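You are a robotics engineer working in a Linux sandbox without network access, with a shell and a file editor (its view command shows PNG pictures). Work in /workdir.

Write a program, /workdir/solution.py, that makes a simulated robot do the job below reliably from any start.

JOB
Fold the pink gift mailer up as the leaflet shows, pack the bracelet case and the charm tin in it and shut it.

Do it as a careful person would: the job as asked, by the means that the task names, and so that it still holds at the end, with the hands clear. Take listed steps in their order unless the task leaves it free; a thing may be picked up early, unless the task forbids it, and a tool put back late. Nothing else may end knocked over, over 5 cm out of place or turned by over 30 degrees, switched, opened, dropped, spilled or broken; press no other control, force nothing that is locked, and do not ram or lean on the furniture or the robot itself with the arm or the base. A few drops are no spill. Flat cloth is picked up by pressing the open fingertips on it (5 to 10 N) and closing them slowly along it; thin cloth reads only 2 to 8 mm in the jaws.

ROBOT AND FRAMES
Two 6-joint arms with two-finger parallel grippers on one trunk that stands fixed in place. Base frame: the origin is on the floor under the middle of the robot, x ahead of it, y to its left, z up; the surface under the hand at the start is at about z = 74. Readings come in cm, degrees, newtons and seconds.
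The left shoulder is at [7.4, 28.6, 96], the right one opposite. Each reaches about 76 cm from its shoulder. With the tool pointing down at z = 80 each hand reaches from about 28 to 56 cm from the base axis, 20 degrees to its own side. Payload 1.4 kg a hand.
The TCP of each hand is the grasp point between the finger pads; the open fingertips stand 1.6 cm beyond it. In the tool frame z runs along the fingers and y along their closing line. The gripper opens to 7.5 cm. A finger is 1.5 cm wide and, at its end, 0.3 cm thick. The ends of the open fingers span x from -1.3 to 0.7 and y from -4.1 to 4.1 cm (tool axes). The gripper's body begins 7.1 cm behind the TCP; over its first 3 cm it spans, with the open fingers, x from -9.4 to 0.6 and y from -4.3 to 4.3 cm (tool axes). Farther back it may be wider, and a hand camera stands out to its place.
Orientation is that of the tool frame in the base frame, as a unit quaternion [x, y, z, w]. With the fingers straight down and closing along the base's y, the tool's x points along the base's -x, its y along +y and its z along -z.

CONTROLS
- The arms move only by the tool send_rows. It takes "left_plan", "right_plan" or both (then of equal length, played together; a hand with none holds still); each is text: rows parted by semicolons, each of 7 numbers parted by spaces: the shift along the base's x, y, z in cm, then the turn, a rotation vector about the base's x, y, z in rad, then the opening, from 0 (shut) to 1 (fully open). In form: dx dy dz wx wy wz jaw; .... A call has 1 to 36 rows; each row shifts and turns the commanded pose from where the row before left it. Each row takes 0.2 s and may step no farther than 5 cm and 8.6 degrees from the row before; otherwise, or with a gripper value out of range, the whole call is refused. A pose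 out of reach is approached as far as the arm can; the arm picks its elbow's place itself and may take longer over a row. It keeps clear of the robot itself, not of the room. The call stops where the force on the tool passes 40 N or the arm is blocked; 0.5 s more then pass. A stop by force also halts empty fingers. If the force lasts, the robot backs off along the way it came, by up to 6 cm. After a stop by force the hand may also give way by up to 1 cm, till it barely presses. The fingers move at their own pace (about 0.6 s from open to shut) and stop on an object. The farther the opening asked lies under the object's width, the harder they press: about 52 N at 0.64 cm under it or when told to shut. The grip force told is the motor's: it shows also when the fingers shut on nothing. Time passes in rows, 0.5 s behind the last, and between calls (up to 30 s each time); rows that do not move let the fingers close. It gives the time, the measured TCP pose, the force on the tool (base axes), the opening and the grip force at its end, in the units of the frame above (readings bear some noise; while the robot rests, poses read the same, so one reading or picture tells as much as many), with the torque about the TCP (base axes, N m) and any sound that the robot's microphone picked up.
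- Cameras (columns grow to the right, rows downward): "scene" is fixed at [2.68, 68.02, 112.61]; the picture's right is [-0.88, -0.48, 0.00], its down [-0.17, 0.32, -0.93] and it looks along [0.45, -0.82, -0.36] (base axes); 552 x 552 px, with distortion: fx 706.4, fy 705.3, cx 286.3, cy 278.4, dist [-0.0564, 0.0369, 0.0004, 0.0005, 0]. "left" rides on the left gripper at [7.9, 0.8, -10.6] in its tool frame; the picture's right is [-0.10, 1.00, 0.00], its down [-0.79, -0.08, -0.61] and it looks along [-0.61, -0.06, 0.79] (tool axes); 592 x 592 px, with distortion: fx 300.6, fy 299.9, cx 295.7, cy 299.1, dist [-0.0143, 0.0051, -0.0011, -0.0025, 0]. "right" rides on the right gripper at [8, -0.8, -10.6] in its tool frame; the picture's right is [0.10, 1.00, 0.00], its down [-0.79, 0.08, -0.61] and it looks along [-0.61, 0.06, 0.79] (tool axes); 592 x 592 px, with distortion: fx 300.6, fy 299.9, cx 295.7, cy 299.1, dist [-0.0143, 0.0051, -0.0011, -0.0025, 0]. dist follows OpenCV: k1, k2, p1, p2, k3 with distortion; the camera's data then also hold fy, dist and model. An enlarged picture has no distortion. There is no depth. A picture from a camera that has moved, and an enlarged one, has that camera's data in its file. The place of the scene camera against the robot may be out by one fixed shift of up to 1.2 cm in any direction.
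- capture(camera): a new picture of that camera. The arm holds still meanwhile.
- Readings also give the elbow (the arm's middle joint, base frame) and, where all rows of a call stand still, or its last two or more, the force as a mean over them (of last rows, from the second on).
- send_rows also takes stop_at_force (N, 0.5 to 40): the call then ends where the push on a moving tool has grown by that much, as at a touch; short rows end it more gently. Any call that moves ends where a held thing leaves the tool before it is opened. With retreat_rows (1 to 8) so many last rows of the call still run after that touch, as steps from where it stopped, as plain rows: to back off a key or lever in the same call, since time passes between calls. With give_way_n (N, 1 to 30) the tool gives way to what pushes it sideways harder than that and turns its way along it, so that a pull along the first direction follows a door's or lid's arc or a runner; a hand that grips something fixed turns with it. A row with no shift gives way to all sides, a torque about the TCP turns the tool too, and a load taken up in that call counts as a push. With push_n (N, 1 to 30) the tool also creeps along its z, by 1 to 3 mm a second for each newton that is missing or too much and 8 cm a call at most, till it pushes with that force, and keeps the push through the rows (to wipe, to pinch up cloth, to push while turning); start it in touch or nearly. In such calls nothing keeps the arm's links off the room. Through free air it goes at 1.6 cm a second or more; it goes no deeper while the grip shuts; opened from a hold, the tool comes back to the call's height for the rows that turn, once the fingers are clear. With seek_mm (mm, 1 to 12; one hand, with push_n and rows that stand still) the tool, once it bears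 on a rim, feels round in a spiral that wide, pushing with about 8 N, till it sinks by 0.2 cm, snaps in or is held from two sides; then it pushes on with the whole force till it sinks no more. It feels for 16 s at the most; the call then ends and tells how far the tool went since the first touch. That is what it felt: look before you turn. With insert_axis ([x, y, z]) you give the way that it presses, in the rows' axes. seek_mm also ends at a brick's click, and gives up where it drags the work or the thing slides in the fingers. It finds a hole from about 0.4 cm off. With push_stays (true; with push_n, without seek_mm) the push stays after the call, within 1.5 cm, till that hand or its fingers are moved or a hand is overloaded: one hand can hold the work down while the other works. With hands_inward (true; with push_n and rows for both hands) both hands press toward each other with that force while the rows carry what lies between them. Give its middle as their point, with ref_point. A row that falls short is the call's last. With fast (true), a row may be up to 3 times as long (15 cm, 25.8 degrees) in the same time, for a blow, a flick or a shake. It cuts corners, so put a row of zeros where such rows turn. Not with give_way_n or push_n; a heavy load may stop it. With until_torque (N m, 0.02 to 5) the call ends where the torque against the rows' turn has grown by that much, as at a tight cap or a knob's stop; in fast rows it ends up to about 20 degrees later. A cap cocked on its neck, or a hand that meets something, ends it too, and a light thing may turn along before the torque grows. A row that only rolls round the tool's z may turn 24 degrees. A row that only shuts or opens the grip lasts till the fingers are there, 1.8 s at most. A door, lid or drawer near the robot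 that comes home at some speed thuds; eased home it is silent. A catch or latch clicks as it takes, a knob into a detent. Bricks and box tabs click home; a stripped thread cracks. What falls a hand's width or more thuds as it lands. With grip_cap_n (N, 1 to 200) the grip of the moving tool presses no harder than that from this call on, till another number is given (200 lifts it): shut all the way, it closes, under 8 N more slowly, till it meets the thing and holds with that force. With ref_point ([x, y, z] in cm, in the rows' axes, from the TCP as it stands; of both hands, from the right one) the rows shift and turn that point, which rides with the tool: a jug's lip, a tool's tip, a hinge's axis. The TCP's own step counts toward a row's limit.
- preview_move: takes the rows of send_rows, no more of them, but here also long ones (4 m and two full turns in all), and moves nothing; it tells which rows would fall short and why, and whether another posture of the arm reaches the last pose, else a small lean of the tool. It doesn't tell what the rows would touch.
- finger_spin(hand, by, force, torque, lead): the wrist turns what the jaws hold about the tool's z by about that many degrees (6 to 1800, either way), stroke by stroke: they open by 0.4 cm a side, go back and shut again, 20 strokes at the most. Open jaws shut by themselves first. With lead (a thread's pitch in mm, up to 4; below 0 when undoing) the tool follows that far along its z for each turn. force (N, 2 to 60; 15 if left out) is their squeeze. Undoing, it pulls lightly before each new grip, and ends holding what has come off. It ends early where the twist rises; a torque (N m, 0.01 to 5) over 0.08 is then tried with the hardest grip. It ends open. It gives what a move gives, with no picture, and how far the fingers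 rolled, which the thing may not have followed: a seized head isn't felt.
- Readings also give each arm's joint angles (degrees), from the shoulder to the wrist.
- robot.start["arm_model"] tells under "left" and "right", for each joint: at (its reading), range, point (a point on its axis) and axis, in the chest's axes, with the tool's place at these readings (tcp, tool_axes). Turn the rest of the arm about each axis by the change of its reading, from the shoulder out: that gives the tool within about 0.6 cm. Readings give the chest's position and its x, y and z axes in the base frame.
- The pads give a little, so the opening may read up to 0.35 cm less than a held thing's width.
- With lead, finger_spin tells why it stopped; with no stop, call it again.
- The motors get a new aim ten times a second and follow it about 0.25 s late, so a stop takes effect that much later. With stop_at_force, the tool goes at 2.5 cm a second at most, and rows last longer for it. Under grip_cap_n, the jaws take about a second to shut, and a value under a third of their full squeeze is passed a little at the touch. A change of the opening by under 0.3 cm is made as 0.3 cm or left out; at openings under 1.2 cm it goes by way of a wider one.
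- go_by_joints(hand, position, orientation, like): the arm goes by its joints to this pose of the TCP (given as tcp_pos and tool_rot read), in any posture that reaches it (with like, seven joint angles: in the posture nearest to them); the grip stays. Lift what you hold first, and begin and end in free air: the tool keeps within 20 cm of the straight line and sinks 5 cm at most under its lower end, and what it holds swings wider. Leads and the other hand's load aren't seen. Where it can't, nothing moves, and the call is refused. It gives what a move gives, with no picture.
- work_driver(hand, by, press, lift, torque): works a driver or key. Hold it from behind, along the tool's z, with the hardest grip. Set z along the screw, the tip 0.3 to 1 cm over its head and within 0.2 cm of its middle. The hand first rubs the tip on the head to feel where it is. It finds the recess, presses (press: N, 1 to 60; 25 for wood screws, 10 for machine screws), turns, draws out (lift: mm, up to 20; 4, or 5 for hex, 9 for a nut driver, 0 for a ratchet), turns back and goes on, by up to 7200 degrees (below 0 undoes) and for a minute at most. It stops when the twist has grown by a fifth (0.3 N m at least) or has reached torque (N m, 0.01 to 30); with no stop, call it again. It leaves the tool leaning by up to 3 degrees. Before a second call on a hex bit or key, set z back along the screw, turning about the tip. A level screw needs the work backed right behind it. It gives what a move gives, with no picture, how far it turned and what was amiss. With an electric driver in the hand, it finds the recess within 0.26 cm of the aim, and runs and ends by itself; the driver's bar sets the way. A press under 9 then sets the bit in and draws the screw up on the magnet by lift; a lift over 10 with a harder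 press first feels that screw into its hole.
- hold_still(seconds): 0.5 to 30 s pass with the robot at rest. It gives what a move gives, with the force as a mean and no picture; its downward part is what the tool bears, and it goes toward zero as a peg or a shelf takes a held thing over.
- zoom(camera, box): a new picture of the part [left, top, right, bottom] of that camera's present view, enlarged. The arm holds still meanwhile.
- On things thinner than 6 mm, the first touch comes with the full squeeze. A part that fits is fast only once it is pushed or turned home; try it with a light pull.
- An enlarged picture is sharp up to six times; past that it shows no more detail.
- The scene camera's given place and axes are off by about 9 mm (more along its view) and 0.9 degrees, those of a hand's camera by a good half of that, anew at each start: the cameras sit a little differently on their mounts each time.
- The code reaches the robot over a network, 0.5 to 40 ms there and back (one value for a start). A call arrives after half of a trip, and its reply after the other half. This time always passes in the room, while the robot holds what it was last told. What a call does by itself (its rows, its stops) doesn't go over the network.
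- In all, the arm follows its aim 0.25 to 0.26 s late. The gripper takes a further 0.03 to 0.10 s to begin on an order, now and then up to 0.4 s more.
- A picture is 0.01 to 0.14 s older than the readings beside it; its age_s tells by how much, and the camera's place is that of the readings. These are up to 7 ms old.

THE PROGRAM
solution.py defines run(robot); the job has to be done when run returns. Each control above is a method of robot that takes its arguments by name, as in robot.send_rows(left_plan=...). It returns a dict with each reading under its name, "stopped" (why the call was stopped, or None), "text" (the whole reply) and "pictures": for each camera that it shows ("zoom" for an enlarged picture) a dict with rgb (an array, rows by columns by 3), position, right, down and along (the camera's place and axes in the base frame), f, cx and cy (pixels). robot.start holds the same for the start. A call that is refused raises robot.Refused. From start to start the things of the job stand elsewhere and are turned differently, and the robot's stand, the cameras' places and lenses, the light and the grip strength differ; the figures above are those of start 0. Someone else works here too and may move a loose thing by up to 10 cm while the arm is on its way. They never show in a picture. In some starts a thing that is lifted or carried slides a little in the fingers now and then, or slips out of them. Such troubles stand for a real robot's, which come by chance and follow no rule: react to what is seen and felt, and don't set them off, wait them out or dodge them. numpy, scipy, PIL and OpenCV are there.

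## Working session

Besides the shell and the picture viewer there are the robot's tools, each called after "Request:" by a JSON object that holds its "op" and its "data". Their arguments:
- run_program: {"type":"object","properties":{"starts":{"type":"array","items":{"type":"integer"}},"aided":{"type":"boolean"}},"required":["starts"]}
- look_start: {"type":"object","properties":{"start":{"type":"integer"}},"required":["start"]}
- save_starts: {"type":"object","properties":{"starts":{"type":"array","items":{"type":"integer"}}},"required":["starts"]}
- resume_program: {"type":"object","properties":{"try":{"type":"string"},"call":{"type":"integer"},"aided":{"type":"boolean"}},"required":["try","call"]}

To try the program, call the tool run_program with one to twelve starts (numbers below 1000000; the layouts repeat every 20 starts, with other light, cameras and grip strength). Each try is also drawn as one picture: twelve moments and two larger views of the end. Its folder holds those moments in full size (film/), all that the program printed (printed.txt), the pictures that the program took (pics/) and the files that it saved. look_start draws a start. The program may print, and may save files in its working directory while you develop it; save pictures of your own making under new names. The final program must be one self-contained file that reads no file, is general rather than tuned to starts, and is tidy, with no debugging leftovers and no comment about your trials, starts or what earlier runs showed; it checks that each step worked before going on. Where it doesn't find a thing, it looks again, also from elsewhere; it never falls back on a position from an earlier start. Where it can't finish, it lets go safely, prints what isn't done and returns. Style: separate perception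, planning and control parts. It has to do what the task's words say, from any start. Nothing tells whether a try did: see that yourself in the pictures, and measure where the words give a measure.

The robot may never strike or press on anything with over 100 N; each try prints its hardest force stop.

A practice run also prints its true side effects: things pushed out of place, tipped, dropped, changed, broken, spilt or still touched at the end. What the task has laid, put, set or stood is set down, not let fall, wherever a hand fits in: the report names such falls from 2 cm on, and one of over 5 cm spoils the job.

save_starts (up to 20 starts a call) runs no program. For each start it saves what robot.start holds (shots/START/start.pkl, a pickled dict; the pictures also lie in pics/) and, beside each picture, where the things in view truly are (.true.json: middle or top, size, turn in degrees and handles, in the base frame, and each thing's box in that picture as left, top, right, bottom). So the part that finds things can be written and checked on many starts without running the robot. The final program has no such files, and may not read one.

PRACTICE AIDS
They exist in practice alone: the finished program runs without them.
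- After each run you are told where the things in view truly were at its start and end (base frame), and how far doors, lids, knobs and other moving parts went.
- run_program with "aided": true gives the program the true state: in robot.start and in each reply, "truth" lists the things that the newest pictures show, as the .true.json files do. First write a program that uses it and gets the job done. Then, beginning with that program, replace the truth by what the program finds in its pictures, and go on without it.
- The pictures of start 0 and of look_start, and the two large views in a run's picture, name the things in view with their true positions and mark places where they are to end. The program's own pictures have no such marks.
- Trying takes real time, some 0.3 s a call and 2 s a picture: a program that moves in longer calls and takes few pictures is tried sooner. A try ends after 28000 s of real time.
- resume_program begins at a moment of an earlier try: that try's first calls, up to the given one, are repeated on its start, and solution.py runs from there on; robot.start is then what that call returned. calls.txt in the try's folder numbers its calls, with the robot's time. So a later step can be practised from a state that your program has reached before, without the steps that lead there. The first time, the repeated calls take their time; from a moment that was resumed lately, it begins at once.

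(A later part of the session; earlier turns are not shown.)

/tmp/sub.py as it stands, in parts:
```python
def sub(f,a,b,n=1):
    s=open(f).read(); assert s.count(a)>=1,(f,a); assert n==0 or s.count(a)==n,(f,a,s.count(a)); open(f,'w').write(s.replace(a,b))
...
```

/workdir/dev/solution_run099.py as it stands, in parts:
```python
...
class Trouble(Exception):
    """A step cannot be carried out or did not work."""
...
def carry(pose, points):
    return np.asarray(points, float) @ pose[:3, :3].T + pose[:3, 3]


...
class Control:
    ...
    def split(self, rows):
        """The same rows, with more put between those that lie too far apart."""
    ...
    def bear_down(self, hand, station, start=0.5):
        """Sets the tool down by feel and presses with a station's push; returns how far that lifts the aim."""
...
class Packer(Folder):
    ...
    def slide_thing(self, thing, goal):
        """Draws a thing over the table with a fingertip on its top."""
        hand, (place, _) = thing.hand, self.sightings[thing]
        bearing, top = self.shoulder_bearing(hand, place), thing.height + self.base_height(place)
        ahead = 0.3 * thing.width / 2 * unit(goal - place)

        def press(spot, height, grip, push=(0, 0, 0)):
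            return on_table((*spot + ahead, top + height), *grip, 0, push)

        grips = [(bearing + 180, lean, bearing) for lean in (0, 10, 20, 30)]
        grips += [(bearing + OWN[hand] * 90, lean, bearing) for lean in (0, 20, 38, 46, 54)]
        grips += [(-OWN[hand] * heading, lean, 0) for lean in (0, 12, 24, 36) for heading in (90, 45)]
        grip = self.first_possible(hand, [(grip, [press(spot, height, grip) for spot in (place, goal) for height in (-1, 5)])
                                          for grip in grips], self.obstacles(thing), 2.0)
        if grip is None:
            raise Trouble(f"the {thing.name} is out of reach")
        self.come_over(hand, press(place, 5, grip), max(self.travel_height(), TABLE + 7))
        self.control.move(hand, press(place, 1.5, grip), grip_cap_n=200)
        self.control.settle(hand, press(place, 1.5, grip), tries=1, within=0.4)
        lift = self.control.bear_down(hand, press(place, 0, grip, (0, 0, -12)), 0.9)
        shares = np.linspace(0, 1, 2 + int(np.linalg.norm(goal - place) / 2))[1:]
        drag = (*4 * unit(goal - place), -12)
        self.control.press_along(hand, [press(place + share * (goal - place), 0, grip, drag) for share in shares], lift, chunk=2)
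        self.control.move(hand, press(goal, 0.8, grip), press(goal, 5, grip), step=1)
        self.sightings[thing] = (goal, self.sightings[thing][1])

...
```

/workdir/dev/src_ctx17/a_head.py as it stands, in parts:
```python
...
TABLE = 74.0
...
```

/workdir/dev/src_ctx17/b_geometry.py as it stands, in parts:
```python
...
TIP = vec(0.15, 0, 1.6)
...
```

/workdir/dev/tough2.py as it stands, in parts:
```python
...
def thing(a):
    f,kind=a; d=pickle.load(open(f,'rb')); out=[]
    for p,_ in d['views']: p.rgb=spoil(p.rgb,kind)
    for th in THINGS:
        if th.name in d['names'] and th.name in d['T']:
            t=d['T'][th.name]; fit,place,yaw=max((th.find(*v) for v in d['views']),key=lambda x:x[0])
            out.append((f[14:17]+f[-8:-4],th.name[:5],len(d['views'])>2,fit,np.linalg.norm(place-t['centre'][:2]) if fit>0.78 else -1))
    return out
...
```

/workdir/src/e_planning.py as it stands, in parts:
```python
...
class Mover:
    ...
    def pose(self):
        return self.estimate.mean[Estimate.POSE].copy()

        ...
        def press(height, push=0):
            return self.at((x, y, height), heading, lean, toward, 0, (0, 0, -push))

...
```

```bash
cd /workdir; grep -n "^CASE\|^TIN\|^THINGS" -A2 src/c_perception.py | head; python3 - <<'E'
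import glob,re
for f in sorted(glob.glob('runs/*/log.txt')):
    n=int(f.split('/')[1][:3])
    if n<70: continue
    L=open(f).read().split('\n')
    prev=None; thing=None
    for i,l in enumerate(L):
        if l.startswith('THING'): thing=l
        m=re.search(r'slide_thing:(\d+)\s+([lr])\[([^\]]*)\] lag\[([^\]]*)\] F\[([^\]]*)\]',l)
        if m:
            ln=int(m.group(1))
            if prev and ln-prev[0]==3 :
                print(f.split('/')[1], prev[1], prev[2], prev[3], thing[:40] if thing else None)
            prev=(ln,m.group(2),m.group(3),m.group(5))
        else: prev=None
E
```

```text
388:CASE = Case("bracelet case", "right", [(4.2, 2.7), (-4.2, 2.7), (-4.2, -2.7), (4.2, -2.7)], 1.8)
389:TIN = Tin("charm tin", "left", [(2.5 * cos(a), 2.5 * sin(a)) for a in range(0, 360, 15)], 1.7)
390:THINGS = (CASE, TIN)
391-
392-
070_start10 r 7. -40.6 1.8 2. 1. 11. THING #46 bracelet case [ 34.2 -28.7] er
070_start16 r -12. -33.6 1.8 -4. 4. 11. THING #487 bracelet case [ 46.5 -36.6] e
070_start21 r -22.7 -33.5 1.7 1. 1. 12. THING #45 bracelet case [ 40.8 -23.4] er
070_start21 r -0.1 -43.3 1.6 -4. 1. 14. THING #204 bracelet case [ 40.7 -31.9] e
070_start9 l 15.9 22.9 2.  -5. 2. 10. THING #46 charm tin [46.1 23.1] err[-0.3
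070_start9 l 15.2 19.7 1.7 0. -0. 13. THING #198 charm tin [46.1 25.6] err[-0.
075_start121 r -22.8 -33.5 1.5 4. -0. 12. THING #47 bracelet case [ 40.8 -23.3] er
075_start121 r 0.8 -43. 1.6 2. -0. 12. THING #207 bracelet case [ 40.7 -31.9] e
075_start122 l 13. 28.2 1.6 -3. 1. 13. THING #50 charm tin [32.2 29.4] err[-0.6
075_start123 r -7.9 -50.5 1.8 -0. -1. 12. THING #816 bracelet case [ 28.  -44.1] e
075_start124 l -7.6 29.5 1.6 -4. -1. 10. THING #50 charm tin [39.3 29.5] err[-0.3
075_start124 r 24.5 -50.3 1.8 6. -1. 12. THING #729 bracelet case [ 64.7 -43.6] e
075_start127 l 13.2 17.9 1.8 -5. 1. 12. THING #50 charm tin [47.5 15.8] err[-0.9
075_start127 l 16. 19.8 1.6 -5. 0. 10. THING #205 charm tin [47.3 25.7] err[-1.
075_start132 r 21.8 -53. 2.1 -8. 2. 11. THING #779 bracelet case [ 60.4 -46.9] e
075_start133 l -8.1 29.3 2.  1. 1. 6. THING #51 charm tin [22.1 24.7] err[-0.7
075_start133 l -16.4 27.6 1.8 -1. 1. 10. THING #891 charm tin [22.  34.2] err[-0.
077_start140 l -13.8 28.2 1.6 3. -0. 11. THING #46 charm tin [40.6 23.2] err[-0.1
077_start140 l 10.9 25.9 1.4 -6. -1. 10. THING #216 charm tin [40.6 32.2] err[-0.
077_start141 r -22.9 -33.8 1.6 4. -2. 12. THING #47 bracelet case [ 41.1 -23.6] er
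077_start141 r -0.8 -43.6 1.5 1. 0. 12. THING #199 bracelet case [ 40.9 -32. ] e
077_start142 l 13.4 28. 1.9 0. 0. 11. THING #51 charm tin [32.4 29.5] err[-0.4
077_start145 l -12.2 27.5 1.8 -1. -0. 10. THING #50 charm tin [35.1 30.5] err[-0.2
077_start146 r -19.6 -39.7 1.7 0. 1. 13. THING #51 bracelet case [ 30.1 -34.7] er
077_start149 l 21.5 13. 1.7 1. -1. 11. THING #260 charm tin [51.6 18.4] err[-0.
077_start149 l 12.1 25. 1.8 4. -0. 10. THING #833 charm tin [52.1 31.7] err[0.1
077_start150 r 7.2 -40.5 1.8 4. 1. 10. THING #48 bracelet case [ 34.2 -28.8] er
077_start151 l -12.6 30.6 1.6 0. 0. 13. THING #46 charm tin [25.6 29.9] err[-0.1
077_start151 l -14.7 23.7 1.5 1. -1. 12. THING #363 charm tin [25.7 34.8] err[0. 
085_start151 l -13. 30.6 1.8 2. 0. 14. THING #48 charm tin [25.5 29.9] err[-0.2
085_start151 l -14.9 23.9 1.7 0. -0. 13. THING #338 charm tin [25.8 34.8] err[ 0.
085_start152 r 19.3 -54.3 1.8 -8. 3. 14. THING #646 bracelet case [ 60.6 -47.7] e
085_start153 l -8.1 29.4 1.9 -1. -0. 14. THING #53 charm tin [22.2 24.7] err[-0.6
085_start153 l -15.6 28.4 1.7 2. -3. 12. THING #852 charm tin [21.9 34.4] err[-0.
085_start154 l 3.9 28.7 1.6 -3. -1. 10. THING #179 charm tin [37.6 33.5] err[-0.
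085_start157 r 20.9 -26.8 1.6 -5. -1. 13. THING #51 bracelet case [ 38.4 -32.4] er
085_start159 r -9.6 -42.1 1.8 -6. 2. 13. THING #47 bracelet case [ 49.4 -23.1] er
085_start159 r 8.9 -43.6 1.9 6. 0. 13. THING #221 bracelet case [ 49.2 -31.5] e
091_start201 r -23. -33.7 1.6 5. -2. 10. THING #47 bracelet case [ 40.8 -23.3] er
091_start201 r -0. -44.8 1.6 -4. 2. 12. THING #594 bracelet case [ 40.7 -32.6] e
091_start202 l 13.1 28. 1.8 -2. 1. 10. THING #50 charm tin [32.3 29.3] err[-0.5
091_start207 l 13. 17.9 1.8 3. -1. 13. THING #50 charm tin [47.6 15.8] err[-0.8
091_start207 l 16.9 21.7 1.8 3. -0. 14. THING #201 charm tin [47.7 26.5] err[-0.
091_start207 l 16.8 27.5 1.7 0. -1. 13. THING #218 charm tin [47.3 32.4] err[-0.
091_start210 r 7.3 -40.7 1.9 -1. -0. 10. THING #48 bracelet case [ 34.3 -28.8] er
091_start211 l -12.6 30.5 1.5 2. -0. 11. THING #45 charm tin [25.6 29.9] err[-0.1
091_start211 l -16.3 22.5 1.5 4. -2. 10. THING #365 charm tin [25.7 34.4] err[ 0.
091_start212 r 19.9 -52.9 2.1 5. -1. 12. THING #612 bracelet case [ 60.4 -46.9] e
091_start213 l -8.2 29.5 1.9 1. -2. 14. THING #51 charm tin [22.1 24.7] err[-0.7
091_start213 l -15.9 28.2 1.8 1. -1. 11. THING #884 charm tin [21.8 34.3] err[-0.
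091_start214 l 4.7 28.7 1.8 -4. 0. 10. THING #184 charm tin [37.7 33.3] err[-0.
098_start217 r 20.7 -26.9 1.9 1. 1. 10. THING #51 bracelet case [ 38.3 -32. ] er
098_start219 r -9.8 -41.8 1.7 -6. 1. 14. THING #47 bracelet case [ 49.1 -23.1] er
098_start219 r 8.4 -44. 1.6 -4. 1. 12. THING #221 bracelet case [ 49.1 -31.6] e
098_start220 l -13.8 28.2 1.6 -4. -1. 11. THING #46 charm tin [40.7 23.4] err[-0. 
098_start220 l 9.1 25.3 1.5 -1. -0. 12. THING #206 charm tin [40.4 31.7] err[-0.
098_start223 r -8.5 -50.1 1.7 1. -0. 10. THING #935 bracelet case [ 28.1 -43.9] e
098_start224 l -7.5 29.4 1.6 4. 0. 11. THING #50 charm tin [39.4 29.4] err[-0.2
098_start224 r 25.7 -49.4 1.7 4. -0. 11. THING #758 bracelet case [ 64.6 -43.6] e
100_start310 r 7. -40.5 1.9 -4. -0. 11. THING #52 bracelet case [ 34.3 -28.8] er
100_start311 l -12.8 30.9 1.8 -1. -0. 14. THING #52 charm tin [25.7 30.1] err[0.  
100_start312 r 19.3 -55.9 2.  2. -0. 12. THING #581 bracelet case [ 60.5 -46.8] e
100_start313 l -8.4 29.5 1.7 1. -1. 13. THING #55 charm tin [21.9 24.8] err[-0.9
100_start313 l -15.1 27.7 1.6 -0. -2. 14. THING #802 charm tin [22.2 34.4] err[-0.
100_start314 l 4.8 28.4 1.5 -1. 0. 10. THING #186 charm tin [37.7 33.4] err[-0.
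100_start320 l -13.7 28.3 1.5 -4. -1. 12. THING #50 charm tin [40.6 23.3] err[-0.1
100_start320 l 8.4 25.6 1.5 5. -0. 11. THING #215 charm tin [40.5 31.9] err[-0.
100_start320 r 14.8 -56.1 1.7 -7. 2. 12. THING #824 bracelet case [ 54.8 -49.3] e
101_start311 l -12.5 30.7 0.3 3. -3. 13. THING #52 charm tin [25.9 30.1] err[0.2 
101_start317 r 20.6 -26.9 1.7 -3. -0. 14. THING #55 bracelet case [ 38.2 -32.1] er
101_start319 r -9.5 -42.1 1.8 -6. 1. 12. THING #51 bracelet case [ 49.4 -23.1] er
101_start319 r 9.5 -44.2 1.7 6. 0. 13. THING #209 bracelet case [ 49.1 -31.9] e
```

```bash
cd /workdir; grep -B10 -A6 STOP runs/101_start317/log.txt | cut -c1-230 | head -40
```

```text
  #308 lift_edge:305  r-2.0/-1.9 l[-7.7 4.5 0.8] lag[0.1 0.5 0.3] F[-2. 2. 2.] | 
  #309 lift_edge:305  r-2.0/-1.8 l[-7.6 4.5 0.4] lag[0.1 0.5 0.2] F[-1. 1. 3.] | 
  #310 lift_edge:305  r-2.0/-1.9 l[-7.7 4.5 0.2] lag[0.1 0.5 0.3] F[0. 0. 3.] | 
  #311 lift_edge:305  r-2.0/-1.7 l[-7.6 4.5 0.1] lag[0.1 0.5 0.5] F[-3. 1. 11.] | 
  #312 lift_edge:305  r-2.0/-1.9 l[-7.8 4.4 0. ] lag[-0.1 0.4 -0.3] F[-0. 2. 18.] | 
  #313 lift_edge:305  r-2.0/-2.2 l[-7.9 4.5 -0.1] lag[-0.2 0.5 -0.1] F[-0. 1. 26.] | 
  #314 squeeze:298  l[-7.6 4.4 -0. ] lag[0.2 0.4 -0.1] F[-1. -0. 25.] w5.64 g1 | 
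  #315 squeeze:298  l[-7.6 4.4 -0. ] lag[0.1 0.4 -0.1] F[0. 0. 25.] w5.68 g1 | 
  #316 squeeze:298  l[-8.1 4.5 -0.1] lag[-0.4 0.5 -0.1] F[2. -1. 27.] w5.68 g8 | 
  #317 squeeze:298  l[-8.4 4.6 -0.1] lag[-0.7 0.6 -0.2] F[0. -1. 28.] w6.36 g15 | 
  STOP 318 stopped in row 7 (left hand): the force on the tool passed its limit at 40 N (the readings [1.8, -3.3, 11.6] [0.0, -0.6, -0.8]
  #318 squeeze:298  l[-11.6 4.5 -0. ] lag[-0. -0. -0.] F[-2. -1. 29.] w6.36 g5 box 40.0 5.5 74.1 y-2 t0 | nS=1
TROUBLE #318 a move was cut short: stopped in row 7 (left hand): the force on the tool passed its limit at 40 N (the readin guarded:162 > checked:173 > fold_side:91 > lift_edge:312 > squeeze:298 > press_along:293 > move:214 > play
  #319 back_off:153  l[-11.5 4.5 0.2] lag[0. 0.1 0.2] F[-0. -0. 0.] box 40.2 5.5 74.2 y-2 t0 | 
  #320 back_off:154  l[-11.8 4.5 3.5] lag[-0.1 0.1 -0.5] F[0. -0. -4.] | 
  #321 rise:117  l[-11.6 4.5 8.3] lag[0.1 0. -0.5] F[0. -1. -2.] | 
  #323 park:130  r[-9.4 -43.9 18. ] lag[0.2 0. -0. ] F[4. -2. -0.] | 
```

```bash
cd /workdir; cp -r src dev/src_ctx18; cd dev; python3 - <<'E'
from sub import *
sub(K,"""        lift = self.control.bear_down(hand, press(place, 0, grip, (0, 0, -12)), 0.9)
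""","""        lift = self.control.bear_down(hand, press(place, 0, grip, (0, 0, -12)), 0.9)
        if carry(self.control.pose(hand), TIP)[2] < TABLE + top / 2:
            raise Trouble(f"the {thing.name} is no longer where it was seen")
""")
E
cd ..; cat src/*.py > solution.py; python3 -m pyflakes solution.py 2>&1 | head; python3 -c "import ast;ast.parse(open('solution.py').read())"; wc solution.py; grep -n "open(\|pickle\|imwrite\|truth\|np.save\|print(" solution.py; cat src/c_perception.py | sed -n 1,330p
```

```text
python3.13: No module named pyflakes
  2272  13367 115822 solution.py
1304:            print(f"Backing off: {trouble}.")
2261:                print(f"Could not {name}: {trouble}.")
2272:    print(f"Not done: {undone}, and the steps after it." if undone else "The mailer is folded, packed and shut.")

# =============================================================================
# Perception
# =============================================================================

class Picture:
    """A hand camera's picture with its lens and the arm's readings."""

    def __init__(self, data, hand, joints, tool, opening):
        self.rgb = data["rgb"]
        self.hand, self.joints, self.tool, self.opening = hand, joints, tool, opening
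        self.focal = vec(data["f"], data.get("fy", data["f"]))
        self.centre = vec(data["cx"], data["cy"])
        self.dist = np.array(data.get("dist", np.zeros(5)), float)
        self.pose = frame(square_up(np.array([data["right"], data["down"], data["along"]]).T),
                          data["position"])
        self.size = vec(self.rgb.shape[1], self.rgb.shape[0])

    def project(self, pose, points):
        local = carry(invert(pose), points)
        flat = local[..., :2] / np.maximum(local[..., 2:], 0.5)
        x, y = np.clip(flat[..., 0], -2, 2), np.clip(flat[..., 1], -2, 2)
        k1, k2, p1, p2, k3 = self.dist
        r = x * x + y * y
        gain = 1 + r * (k1 + r * (k2 + r * k3))
        bent = np.stack([x * gain + 2 * p1 * x * y + p2 * (r + 2 * x * x),
                         y * gain + p1 * (r + 2 * y * y) + 2 * p2 * x * y], -1)
        return np.where(local[..., 2:] > 0.5, bent * self.focal + self.centre, -1e4)

    def on_plane(self, pose, pixels, height):
        """Where the rays through pixels meet a level plane."""
        lens = np.array([[self.focal[0], 0, self.centre[0]], [0, self.focal[1], self.centre[1]], [0, 0, 1]])
        flat = cv2.undistortPoints(np.array(pixels, float).reshape(-1, 1, 2), lens, self.dist)[:, 0]
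        rays = np.c_[flat, np.ones(len(flat))] @ pose[:3, :3].T
        return pose[:3, 3] + rays * ((height - pose[2, 3]) / np.minimum(rays[:, 2:], -1e-3))

    def inside(self, pixels, border=0):
        return ((pixels >= border) & (pixels <= self.size - 1 - border)).all(-1)

    @cached_property
    def contrast(self):
        return Contrast(self)

    def gripper_mask(self):
        """True where the hand's own fingers and body may hide the view."""
        mask, mount = np.zeros(self.rgb.shape[:2], np.uint8), invert(self.tool) @ self.pose
        for s in (1, -1):
            hull = self.project(mount, FINGER_HULL * (1, s, 1) + (0, s * self.opening / 2, 0))
            cv2.fillConvexPoly(mask, cv2.convexHull(hull.astype(np.int32)), 1)
        mask[int(0.7 * len(mask)):] = 1
        return cv2.dilate(mask, np.ones((15, 15))) > 0

    def top_view(self, pose, image, grid, fill=0.0):
        """An image of this picture's size, read off at a grid of places."""
        pixels = self.project(pose, grid).astype(np.float32)
        return cv2.remap(image.astype(np.float32), pixels[..., 0], pixels[..., 1], cv2.INTER_LINEAR,
                         borderValue=(fill,) * 4)


def sample(image, pixels):
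    return map_coordinates(image, [pixels[..., 1], pixels[..., 0]], order=1, mode="nearest")


def level_grid(centre, half, cell, height):
    """Places on a level rectangle; rows go along x and columns along y."""
    steps = [middle + cell * np.arange(-count, count + 1) for middle, count in zip(centre, np.round(half * np.ones(2) / cell))]
    x, y = np.meshgrid(*steps, indexing="ij")
    return np.dstack([x, y, np.full(x.shape, height)])


def channels(rgb, blur=1.0):
    return cv2.split(cv2.GaussianBlur(rgb.astype(np.float32), (0, 0), blur))


def card_or_wood(rgb):
    """1 where a picture shows pink, -1 where it shows wood colours, 0 elsewhere."""
    r, g, b = channels(rgb)
    pink = (r - g > 0.08 * r + 8) & (b - g > -0.03 * r)
    washed_out = (r > 245) & (r + b - 2 * g > 12) & (g - b < 14)
    wood = (r - b > 0.15 * r + 8) & (g - b > 0.07 * r + 2)
    return (pink | washed_out).astype(np.float32) - wood


FINGER_HULL = np.array([(0.75, -0.1, 1.7), (-0.5, -0.1, 1.7), (0.75, 0.4, 1.7), (-0.5, 0.4, 1.7),
                        (0.8, 3.4, -7.1), (0.8, -0.1, -7.1), (-9.4, 3.4, -7.1), (-9.4, -0.1, -7.1)])
FINGER_MARK = vec(0.6, 0.1, 1.37)


def find_fingertip(picture, near):
    """The pixel of the dark fingertip that reaches up to about this pixel."""
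    scale = picture.focal[0] / 300
    corner = np.maximum(near - scale * vec(36, 32), 0).astype(int)
    end = (near + scale * vec(36, 48)).astype(int)
    grey = picture.rgb[corner[1]:end[1], corner[0]:end[0]].max(2).astype(np.float32)
    grey = cv2.GaussianBlur(grey, (0, 0), 0.4 * scale)
    dark, light = np.percentile(grey[-int(10 * scale):], 15), np.percentile(grey[:int(14 * scale)], 30)
    count, labels, stats, _ = cv2.connectedComponentsWithStats((grey < (dark + light) / 2).astype(np.uint8))
    rooted = [i for i in range(1, count) if stats[i, 1] + stats[i, 3] == len(grey) and stats[i, 1] > 0]
    if not rooted or light - dark < 35:
        return None
    rows, columns = np.nonzero(labels == max(rooted, key=lambda i: stats[i, 4]))
    top = rows < rows.min() + 5 * scale
    if np.ptp(columns[top]) > 14 * scale:
        return None
    return corner + vec(columns[top].mean(), rows[top].mean())


# ---- How the mailer looks ------------------------------------------------------

NAMES = list(PANELS)
MAP_CELL, MAP_CORNER = 0.05, vec(-19, -37)


def draw_panel_map():
    """The flat blank as a raster of panel numbers, -1 beside it."""
    raster = np.zeros((1240, 760), np.uint8)
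    for number, panel in enumerate(PANELS.values()):
        rings = [np.round((ring - MAP_CORNER) / MAP_CELL).astype(np.int32) for ring in [panel.outline] + panel.holes]
        cv2.fillPoly(raster, rings, number + 1)
    return raster.astype(int) - 1


PANEL_MAP = draw_panel_map()


def panel_at(points):
    cells = np.clip(np.round((points[..., :2] - MAP_CORNER) / MAP_CELL), 0, vec(*PANEL_MAP.shape[::-1]) - 1).astype(int)
    return PANEL_MAP[cells[..., 1], cells[..., 0]]


def surface_points(frames, spacing):
    """Points all over the panels."""
    spots = level_grid((0, -6), 30, spacing, 0.0).reshape(-1, 3)
    number = panel_at(spots)
    return np.vstack([carry(frames[name], spots[number == k]) for k, name in enumerate(NAMES)])


def edge_samples(spacing=0.4):
    """Points along each panel's outline: panel, neighbouring panel, place and outward normal."""
    found = []
    for number, panel in enumerate(PANELS.values()):
        for ring in [panel.outline] + panel.holes:
            for a, b in zip(ring, np.roll(ring, -1, 0)):
                along = unit(vec(*(b - a), 0))
                for s in np.arange(0.3, np.linalg.norm(b - a) - 0.25, spacing):
                    found.append((number, vec(*a, 0) + along * s, np.cross(along, EZ)))
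    numbers, points, normals = map(np.array, zip(*found))
    return numbers, panel_at(points + 0.08 * normals), points, normals


EDGE_PANEL, EDGE_NEIGHBOUR, EDGE_POINT, EDGE_NORMAL = edge_samples()
RIDES_ON = {hinge: np.array([hinge in hinge_chain(name) for name in NAMES]) for hinge in HINGES}


def first_hit(frames, eye, points):
    """How far beyond each point the ray from the eye first meets card (below zero: before it)."""
    rays, nearest = unit(points - eye), np.full(len(points), np.inf)
    for number, name in enumerate(NAMES):
        start, local = carry(invert(frames[name]), eye), rays @ frames[name][:3, :3]
        for face in (CARD / 2, -CARD / 2):
            way = (face - start[2]) / np.where(np.abs(local[:, 2]) < 1e-6, 1e-6, local[:, 2])
            met = (way > 0) & (panel_at(start + way[:, None] * local) == number)
            nearest[met] = np.minimum(nearest, way)[met]
    return nearest - np.linalg.norm(points - eye, axis=1)


class Outline:
    """The edges of the mailer that a camera sees: against the table (open) or against more card."""

    def __init__(self, picture, camera, frames, wanted=None):
        chosen = np.ones(len(EDGE_PANEL), bool) if wanted is None else wanted[EDGE_PANEL]
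        poses = np.array([frames[name] for name in NAMES])
        panel, neighbour = EDGE_PANEL[chosen], EDGE_NEIGHBOUR[chosen]
        rotation, eye = poses[panel, :3, :3], camera[:3, 3]
        points = np.einsum("nij,nj->ni", rotation, EDGE_POINT[chosen]) + poses[panel, :3, 3]
        out, face = np.einsum("nij,nj->ni", rotation, EDGE_NORMAL[chosen]), rotation[:, :, 2]
        across = unit(np.cross(np.cross(face, out), points - eye))
        across *= np.sign((across * out).sum(1))[:, None]
        points = points + CARD / 2 * face * np.sign((across * face).sum(1))[:, None]
        behind = first_hit(frames, eye, points + 0.25 * across)
        folded = (face * poses[neighbour, :3, 2]).sum(1) < 0.8
        pixels = picture.project(camera, points)
        keep = (((neighbour < 0) | folded) & (behind > np.where(neighbour < 0, -0.1, 0.8))
                & (first_hit(frames, eye, points - 0.05 * across) > -0.7)
                & (points[:, 2] > TABLE - 0.1) & picture.inside(pixels, 4))
        along = unit(picture.project(camera, points + 0.05 * np.cross(face, out)) - pixels)
        normals = along[:, ::-1] * (1, -1)
        normals *= np.sign(((picture.project(camera, points + 0.05 * across) - pixels) * normals).sum(1))[:, None]
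        self.panel, self.points, self.open = panel[keep], points[keep], np.isinf(behind[keep])
        self.pixels, self.normals = pixels[keep], normals[keep]


class Contrast:
    """Measures how strongly a picture changes across edges."""

    def __init__(self, picture):
        r, g, b = channels(picture.rgb, 0.7)
        self.pink, self.shade = r + b - 2 * g, 100 * np.log(r + 2 * g + b + 60)
        self.hue = 200 * np.clip(self.pink / (np.maximum(r - np.minimum(g, b), 0) + 20), 0.05, 0.55)
        self.colour = card_or_wood(picture.rgb)
        foreign = cv2.morphologyEx((self.colour == 0).astype(np.uint8), cv2.MORPH_OPEN, np.ones((6, 6)))
        self.hidden = (picture.gripper_mask() | (cv2.dilate(foreign, np.ones((7, 7))) > 0)).astype(np.float32)

    def across(self, outline, reach):
        """For each edge point: offsets along its normal, and the contrast at each."""
        steps = np.arange(-reach - 0.5, reach + 0.6, 0.5)
        places = outline.pixels[:, None] + steps[None, :, None] * outline.normals[:, None]
        pink, hue, shade = (values[:, :-2] - values[:, 2:]
                            for values in (sample(image, places) for image in (self.pink, self.hue, self.shade)))
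        contrast = np.where(outline.open[:, None], hue if reach > 4 else np.maximum(pink, 0.5 * hue), 2.5 * np.abs(shade))
        return steps[1:-1], contrast * (sample(self.hidden, places[:, 1:-1]) < 0.5)

    def nearest(self, outline, reach):
        """For each edge point: the offset of the strongest edge within reach, and whether there is one."""
        steps, contrast = self.across(outline, reach)
        best = np.clip(contrast.argmax(1), 1, len(steps) - 2)
        a, b, c = (contrast[np.arange(len(best)), best + k] for k in (-1, 0, 1))
        offset = steps[best] + 0.5 * np.clip(0.5 * (a - c) / (a - 2 * b + c - 1e-6), -1, 1)
        return offset, (b > 12) & (b >= np.maximum(a, c)) & (np.minimum(a, c) > 0)


def search_mailer(views, angles, centre, reach, yaws, cell=0.5):
    """The place and yaw at which the mailer best covers the pink in (picture, camera) views."""
    spots = level_grid((0, -6), 30, 1.5, 0.0).reshape(-1, 3)
    card = surface_points(panel_frames(np.eye(4), angles), 1.5)
    distance = np.linalg.norm(spots[:, None, :2] - card[None, :, :2], axis=2).min(1)
    points = np.vstack([card, spots[(distance > 1.4) & (distance < 4)]])
    signs = np.where(np.arange(len(points)) < len(card), 1, -1)
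    levels, size, margin = np.round(points[:, 2] / 1.5) * 1.5, 2 * round(reach / cell) + 1, 42
    colours = [card_or_wood(picture.rgb) * ~picture.gripper_mask() for picture, _ in views]
    maps = {level: sum(picture.top_view(camera, colour, level_grid(centre, reach + margin, cell, TABLE + level))
                       for (picture, camera), colour in zip(views, colours)) for level in set(levels)}
    best = (-np.inf,)
    for yaw in yaws:
        cells = np.round((points @ turn(EZ, yaw).T + margin) / cell).astype(int)
        score = sum(sign * maps[level][i:i + size, k:k + size] for sign, level, (i, k, _) in zip(signs, levels, cells))
        i, k = np.unravel_index(score.argmax(), score.shape)
        best = max(best, (score[i, k], centre[0] + cell * (i - size // 2), centre[1] + cell * (k - size // 2), yaw))
    return best[1:]


# ---- The table and the loose things ----------------------------------------------

class Room:
    """How far the table is free: from its near edge to the stands behind."""

    CELL = 0.25
    STAND_HEIGHT = 26.5
    STAND_SLANT = (0, 18, STAND_HEIGHT), (0, 4.3, 3)

    def __init__(self, views, card, things):
        """Takes views of the table, points on the blank, and the place and radius of each loose thing."""
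        self.grid = level_grid((48, 0), (44, 68), self.CELL, TABLE)
        self.x, self.y = self.grid[:, 0, 0], self.grid[0, :, 1]
        self.middle = card[:, 0].mean()
        covered = np.zeros(self.grid.shape[:2], np.uint8)
        for (x, y), radius in [(point[:2], 1.2) for point in card] + [(place, radius + 2.5) for place, radius in things]:
            cv2.circle(covered, (int((y - self.y[0]) / self.CELL), int((x - self.x[0]) / self.CELL)), int(radius / self.CELL), 1, -1)
        self.free = covered > 0
        shown = [picture.top_view(camera, ~picture.gripper_mask(), self.grid) > 0.99 for picture, camera in views]
        self.seen = np.any(shown, 0)
        self.see_table(views)
        self.edge = self.find_edge(views, shown)

    def see_table(self, views):
        """Notes where views show bare table; a stand begins where none shows for a long way on, and to the sides of that."""
        for picture, camera in views:
            r, _, b = channels(picture.rgb)
            wood, warmth = (card_or_wood(picture.rgb) < 0) & ~picture.gripper_mask(), np.log((r + 10) / (b + 10))
            if wood.any():
                wood &= (warmth > 0.6 * np.median(warmth[wood])) & (r > 0.6 * np.median(r[wood]))
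                bare = picture.top_view(camera, wood, self.grid) > 0.5
                self.free |= cv2.morphologyEx(bare.astype(np.uint8), cv2.MORPH_OPEN, np.ones((5, 5))) > 0
        free_on, seen_on = (cv2.blur(cells.astype(np.float32), (1, int(15 / self.CELL)), anchor=(0, 0), borderType=cv2.BORDER_CONSTANT)
                            for cells in (self.free, self.seen))
        begins = self.seen & (free_on < 0.01) & (seen_on > 0.3) & (self.x > self.middle)[:, None]
        begins &= grey_dilation(grey_opening(begins, (1, int(8 / self.CELL))), int(5 / self.CELL))
        runs = np.cumsum(np.c_[np.ones(len(self.x), int), self.free]).reshape(len(self.x), -1)[:, 1:]
        taken = np.isin(runs, runs[begins]) & ~self.free
        fronts = np.where(taken.any(0), self.x[taken.argmax(0)], self.x[-1])
        self.stands = grey_opening(fronts, int(9 / self.CELL))

    def find_edge(self, views, shown):
        """The farthest long straight line between the robot and the blank's middle."""
        lines, count = 0, np.sum(shown, 0) * (np.abs(self.y) < 44)
        for (picture, camera), clear in zip(views, shown):
            colours = np.log(picture.top_view(camera, picture.rgb, self.grid) + 20)
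            step = np.linalg.norm(np.roll(colours, 1, 0) - np.roll(colours, -2, 0), axis=2)
            lines = lines + np.minimum(step, 0.4) * clear * (count > 0) / np.maximum(count, 1)
        rows, columns = np.arange(len(self.x))[:, None], np.arange(len(self.y))
        strength = np.zeros(len(self.x))
        for slope in np.arange(-0.15, 0.151, 0.005):
            along = np.clip(rows + np.round(slope * self.y / self.CELL).astype(int), 0, len(self.x) - 1)
            strength = np.maximum(strength, np.sqrt(lines[along, columns]).sum(1) / np.maximum((count[along, columns] > 0).sum(1), 150))
        strength[(self.x > self.middle - 8) | (self.x < 10)] = 0
        return self.x[strength > 0.85 * strength.max()].max()

    def overlap(self, points, radii=0.0):
        """How far balls about some points reach into the room that a stand may take up, whichever way it faces."""
        x, y, z = (points - TABLE * EZ).T[..., None]
        ahead = self.stands[::4] + np.interp(z, *self.STAND_SLANT) - x
        over, aside = z - self.STAND_HEIGHT, np.maximum(np.abs(y - self.y[::4]) - 2 * self.CELL, 0)
        outside = np.sqrt(np.maximum(ahead, 0) ** 2 + np.maximum(over, 0) ** 2 + aside ** 2)
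        return (radii - np.where(outside > 0, outside, np.maximum(ahead, over)).min(1)).max()


class Thing:
    """A flat thing to be packed, and the hand that takes it."""

    def __init__(self, name, hand, outline, height):
        self.name, self.hand, self.outline, self.height = name, hand, np.array(outline), height
        self.radius, self.width = np.linalg.norm(self.outline, axis=1).max(), np.ptp(self.outline[:, 1])

    def corners(self, place, yaw):
        return self.outline @ turn(EZ, yaw)[:2, :2].T + place

    def find(self, picture, camera):
        """The best sighting in a picture: how well it fits (0 to 1), its place and its yaw."""
        near = [found for found in self.sightings(picture, camera) if np.linalg.norm(found[1]) < 90]
        return max(near, key=lambda found: found[0], default=(0.0, None, 0.0))


def clusters(mask, gap, least):
    """The pixels of a mask, in groups that lie more than a gap apart."""
    labels = cv2.connectedComponents(cv2.dilate(mask.astype(np.uint8), np.ones((gap, gap))))[1][mask]
    pixels = np.argwhere(mask)[:, ::-1]
    return [pixels[labels == label] for label in np.flatnonzero(np.bincount(labels) >= least)]


class Case(Thing):
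```

Request:
{"op": "run_program", "data": {"starts": [400,401,402,403,404,405,406,407,408,409]}}

```text
start 400: the program ran to its end; ended at 1704 s after 992 calls; force stops 0; side effects: none; picture: runs/102_start400/film.png
truly, at the start (base frame, cm): pink gift mailer middle [41.2, -7.4, 74.1], turned 155.0 degrees; bracelet case middle [54.6, -49.3, 74.9], turned -121.0 degrees; pink gift mailer inside top [41.1, -7.6, 74.3], turned 155.0 degrees; charm tin middle [40.7, 23.3, 74.8], turned -142.0 degrees; pink gift mailer right front ear middle [35.1, 6.7, 74.1], turned to -0.0 degrees (shut 90.0, open 0.0); pink gift mailer back wall middle [36.7, -17.0, 74.1], turned to -0.0 degrees (shut 90.0, open 0.0); pink gift mailer lid middle [32.5, -26.0, 74.1], turned to 0.0 degrees (shut 90.0, open 0.0); pink gift mailer right lid wing middle [23.0, -21.9, 74.1], turned to 0.0 degrees (shut 90.0, open 0.0); pink gift mailer right back ear middle [26.4, -11.9, 74.1], turned to 0.0 degrees (shut 90.0, open 0.0); pink gift mailer right side middle [30.8, -2.6, 74.1], turned to -0.0 degrees (shut 90.0, open 0.0); pink gift mailer left lid wing middle [41.8, -30.7, 74.1], turned to 0.0 degrees (shut 90.0, open 0.0); pink gift mailer left back ear middle [47.3, -21.6, 74.1], turned to 0.0 degrees (shut 90.0, open 0.0); pink gift mailer front wall middle [45.6, 2.1, 74.1], turned to -0.0 degrees (shut 90.0, open 0.0); pink gift mailer wall top middle [47.0, 5.0, 74.1], turned to -0.0 degrees (shut 90.0, open 0.0); pink gift mailer lid flap middle [28.5, -34.7, 74.1], turned to 0.0 degrees (shut 90.0, open 0.0); pink gift mailer inner wall middle [48.3, 7.8, 74.1], turned to -0.0 degrees (shut 90.0, open 0.0)
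truly, at the end (base frame, cm): pink gift mailer middle [39.5, 6.4, 74.1], turned 179.0 degrees; pink gift mailer wall top middle [39.6, 13.8, 79.9], turned to 89.0 degrees (shut 90.0, open 0.0); pink gift mailer front wall middle [39.6, 14.1, 77.0], turned to 89.5 degrees (shut 90.0, open 0.0); pink gift mailer inner wall middle [39.6, 13.4, 77.1], turned to 90.3 degrees (shut 90.0, open 0.0); pink gift mailer lid flap middle [39.6, 13.0, 77.3], turned to 86.9 degrees (shut 90.0, open 0.0); pink gift mailer left front ear middle [45.4, 13.7, 77.0], turned to 89.6 degrees (shut 90.0, open 0.0); pink gift mailer right side middle [30.8, 6.6, 77.0], turned to 89.4 degrees (shut 90.0, open 0.0); pink gift mailer right lid wing middle [31.5, 6.1, 77.6], turned to 93.6 degrees (shut 90.0, open 0.0); pink gift mailer lid middle [39.5, 5.7, 79.7], turned to 92.9 degrees (shut 90.0, open 0.0); folding leaflet middle [65.5, 30.9, 87.3], turned 88.0 degrees; pink gift mailer left lid wing middle [47.6, 5.9, 77.6], turned to 93.9 degrees (shut 90.0, open 0.0); pink gift mailer right back ear middle [33.7, -0.8, 77.0], turned to 89.5 degrees (shut 90.0, open 0.0); pink gift mailer left side middle [48.2, 6.3, 77.0], turned to 89.4 degrees (shut 90.0, open 0.0); pink gift mailer back wall middle [39.4, -1.3, 77.0], turned to 87.8 degrees (shut 90.0, open 0.0); pink gift mailer left back ear middle [45.2, -1.0, 77.0], turned to 89.5 degrees (shut 90.0, open 0.0); mailer leaflet middle [68.1, -18.6, 87.3], turned -101.0 degrees
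truly, parts that move: pink gift mailer right front ear turns from 90 (shut) to 0 (open) degrees: -0 at the start, -17.7 to 156.7 on the way, 89.6 at the end; pink gift mailer back wall turns from 90 (shut) to 0 (open) degrees: -0 at the start, -1.5 to 90.5 on the way, 87.8 at the end; pink gift mailer lid turns from 90 (shut) to 0 (open) degrees: 0 at the start, -0.6 to 92.9 on the way, 92.9 at the end; pink gift mailer right lid wing turns from 90 (shut) to 0 (open) degrees: 0 at the start, 0 to 162 on the way, 93.6 at the end; pink gift mailer right back ear turns from 90 (shut) to 0 (open) degrees: 0 at the start, -17.7 to 166.8 on the way, 89.5 at the end; pink gift mailer right side turns from 90 (shut) to 0 (open) degrees: -0 at the start, -0 to 142.7 on the way, 89.4 at the end; pink gift mailer left lid wing turns from 90 (shut) to 0 (open) degrees: 0 at the start, 0 to 159.3 on the way, 93.9 at the end; pink gift mailer left back ear turns from 90 (shut) to 0 (open) degrees: 0 at the start, -6.3 to 169.8 on the way, 89.5 at the end
The mailer is folded, packed and shut.

start 401: the program ran to its end; ended at 1544 s after 861 calls; force stops 1, the hardest at 40 N; side effects: none; picture: runs/102_start401/film.png
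truly, at the start (base frame, cm): pink gift mailer middle [43.4, 15.3, 74.1], turned -151.0 degrees; bracelet case middle [40.1, -24.5, 74.9], turned -21.0 degrees; pink gift mailer inside top [43.5, 15.1, 74.3], turned -151.0 degrees; charm tin middle [55.4, 52.8, 74.8], turned -21.0 degrees; pink gift mailer right back ear middle [38.4, 0.7, 74.1], turned to 0.0 degrees (shut 90.0, open 0.0); pink gift mailer right side middle [33.4, 9.7, 74.1], turned to -0.0 degrees (shut 90.0, open 0.0); pink gift mailer right lid wing middle [44.5, -8.0, 74.1], turned to 0.0 degrees (shut 90.0, open 0.0); pink gift mailer right front ear middle [28.4, 18.6, 74.1], turned to -0.0 degrees (shut 90.0, open 0.0); pink gift mailer back wall middle [48.6, 6.1, 74.1], turned to -0.0 degrees (shut 90.0, open 0.0); pink gift mailer lid middle [53.4, -2.6, 74.1], turned to 0.0 degrees (shut 90.0, open 0.0); pink gift mailer front wall middle [38.3, 24.5, 74.1], turned to -0.0 degrees (shut 90.0, open 0.0); pink gift mailer inner wall middle [35.2, 30.0, 74.1], turned to -0.0 degrees (shut 90.0, open 0.0); pink gift mailer wall top middle [36.7, 27.3, 74.1], turned to -0.0 degrees (shut 90.0, open 0.0); pink gift mailer lid flap middle [58.1, -10.9, 74.1], turned to 0.0 degrees (shut 90.0, open 0.0); pink gift mailer left back ear middle [58.5, 11.9, 74.1], turned to 0.0 degrees (shut 90.0, open 0.0); pink gift mailer left side middle [53.5, 20.9, 74.1], turned to -0.0 degrees (shut 90.0, open 0.0)
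truly, at the end (base frame, cm): pink gift mailer middle [38.2, 4.6, 74.1], turned 179.0 degrees; pink gift mailer wall top middle [38.4, 11.9, 79.8], turned to 90.7 degrees (shut 90.0, open 0.0); pink gift mailer front wall middle [38.4, 12.3, 77.0], turned to 89.5 degrees (shut 90.0, open 0.0); pink gift mailer inner wall middle [38.3, 11.5, 77.0], turned to 88.6 degrees (shut 90.0, open 0.0); pink gift mailer lid flap middle [38.3, 11.1, 77.1], turned to 86.2 degrees (shut 90.0, open 0.0); pink gift mailer right side middle [29.6, 4.7, 77.0], turned to 89.5 degrees (shut 90.0, open 0.0); pink gift mailer right lid wing middle [30.1, 4.3, 77.5], turned to 92.1 degrees (shut 90.0, open 0.0); pink gift mailer lid middle [38.2, 3.9, 79.7], turned to 93.7 degrees (shut 90.0, open 0.0); pink gift mailer right back ear middle [32.4, -2.7, 77.0], turned to 89.5 degrees (shut 90.0, open 0.0); pink gift mailer back wall middle [38.1, -3.2, 77.0], turned to 87.9 degrees (shut 90.0, open 0.0); pink gift mailer left lid wing middle [46.3, 4.0, 77.5], turned to 94.3 degrees (shut 90.0, open 0.0); pink gift mailer left side middle [46.9, 4.4, 77.0], turned to 89.5 degrees (shut 90.0, open 0.0); pink gift mailer left back ear middle [43.8, -2.9, 77.0], turned to 89.5 degrees (shut 90.0, open 0.0)
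truly, parts that move: pink gift mailer right back ear turns from 90 (shut) to 0 (open) degrees: 0 at the start, -2.3 to 166.8 on the way, 89.5 at the end; pink gift mailer right side turns from 90 (shut) to 0 (open) degrees: -0 at the start, -0.7 to 135.6 on the way, 89.5 at the end; pink gift mailer right lid wing turns from 90 (shut) to 0 (open) degrees: 0 at the start, -0.1 to 155.2 on the way, 92.1 at the end; pink gift mailer right front ear turns from 90 (shut) to 0 (open) degrees: -0 at the start, -2.3 to 165 on the way, 89.6 at the end; pink gift mailer back wall turns from 90 (shut) to 0 (open) degrees: -0 at the start, -1.8 to 90.6 on the way, 87.9 at the end; pink gift mailer lid turns from 90 (shut) to 0 (open) degrees: 0 at the start, -0.6 to 93.7 on the way, 93.7 at the end; pink gift mailer front wall turns from 90 (shut) to 0 (open) degrees: -0 at the start, -0.2 to 90.5 on the way, 89.5 at the end; pink gift mailer inner wall turns from 90 (shut) to 0 (open) degrees: -0 at the start, -0.8 to 122.6 on the way, 88.6 at the end
Backing off: a move was cut short: stopped in row 3 (left hand): the force on the tool passed its limit at 40 N (the readings are from after the stop); the commanded pose is now the measured one.
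The mailer is folded, packed and shut.

start 402: the program ran to its end; ended at 1626 s after 969 calls; force stops 0; side effects: none; picture: runs/102_start402/film.png
truly, at the start (base frame, cm): pink gift mailer middle [33.1, -1.0, 74.1], turned -155.0 degrees; bracelet case middle [47.1, -41.9, 74.9], turned -172.0 degrees; pink gift mailer inside top [33.2, -1.2, 74.3], turned -155.0 degrees; charm tin middle [32.8, 29.1, 74.8], turned -162.0 degrees; pink gift mailer wall top middle [27.3, 11.4, 74.2], turned to -0.0 degrees (shut 90.0, open 0.0); pink gift mailer inner wall middle [26.0, 14.2, 74.2], turned to -0.0 degrees (shut 90.0, open 0.0); pink gift mailer front wall middle [28.7, 8.5, 74.1], turned to 0.0 degrees (shut 90.0, open 0.0); pink gift mailer left front ear middle [39.2, 13.1, 74.2], turned to -0.0 degrees (shut 90.0, open 0.0); pink gift mailer right back ear middle [27.1, -15.2, 74.1], turned to 0.0 degrees (shut 90.0, open 0.0); pink gift mailer right lid wing middle [32.6, -24.3, 74.2], turned to 0.0 degrees (shut 90.0, open 0.0); pink gift mailer left side middle [43.6, 3.9, 74.1], turned to -0.0 degrees (shut 90.0, open 0.0); pink gift mailer right front ear middle [18.4, 3.3, 74.1], turned to -0.0 degrees (shut 90.0, open 0.0); pink gift mailer back wall middle [37.6, -10.6, 74.1], turned to 0.0 degrees (shut 90.0, open 0.0); pink gift mailer right side middle [22.7, -5.9, 74.1], turned to 0.0 degrees (shut 90.0, open 0.0); pink gift mailer lid middle [41.9, -19.6, 74.2], turned to 0.0 degrees (shut 90.0, open 0.0); pink gift mailer lid flap middle [45.9, -28.2, 74.2], turned to 0.0 degrees (shut 90.0, open 0.0)
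truly, at the end (base frame, cm): pink gift mailer middle [40.0, 5.7, 74.1], turned -179.0 degrees; pink gift mailer inside top [40.0, 5.5, 74.3], turned -179.0 degrees; pink gift mailer wall top middle [39.9, 13.1, 79.8], turned to 90.8 degrees (shut 90.0, open 0.0); pink gift mailer front wall middle [39.9, 13.4, 77.0], turned to 89.5 degrees (shut 90.0, open 0.0); pink gift mailer inner wall middle [39.9, 12.7, 77.0], turned to 89.1 degrees (shut 90.0, open 0.0); pink gift mailer lid flap middle [39.9, 12.3, 77.4], turned to 86.8 degrees (shut 90.0, open 0.0); pink gift mailer left front ear middle [45.6, 13.2, 77.0], turned to 89.6 degrees (shut 90.0, open 0.0); pink gift mailer right side middle [31.4, 5.5, 77.0], turned to 89.3 degrees (shut 90.0, open 0.0); pink gift mailer right lid wing middle [32.0, 5.2, 77.7], turned to 93.6 degrees (shut 90.0, open 0.0); pink gift mailer lid middle [40.0, 5.0, 79.8], turned to 92.3 degrees (shut 90.0, open 0.0); folding leaflet middle [65.1, 29.0, 87.3], turned 90.0 degrees; pink gift mailer left lid wing middle [48.1, 5.5, 77.7], turned to 94.6 degrees (shut 90.0, open 0.0); pink gift mailer left side middle [48.7, 5.9, 77.0], turned to 89.3 degrees (shut 90.0, open 0.0); pink gift mailer right back ear middle [34.4, -1.7, 77.0], turned to 89.5 degrees (shut 90.0, open 0.0); pink gift mailer back wall middle [40.2, -2.1, 77.0], turned to 87.8 degrees (shut 90.0, open 0.0); mailer leaflet middle [65.1, -19.0, 87.3], turned -87.0 degrees
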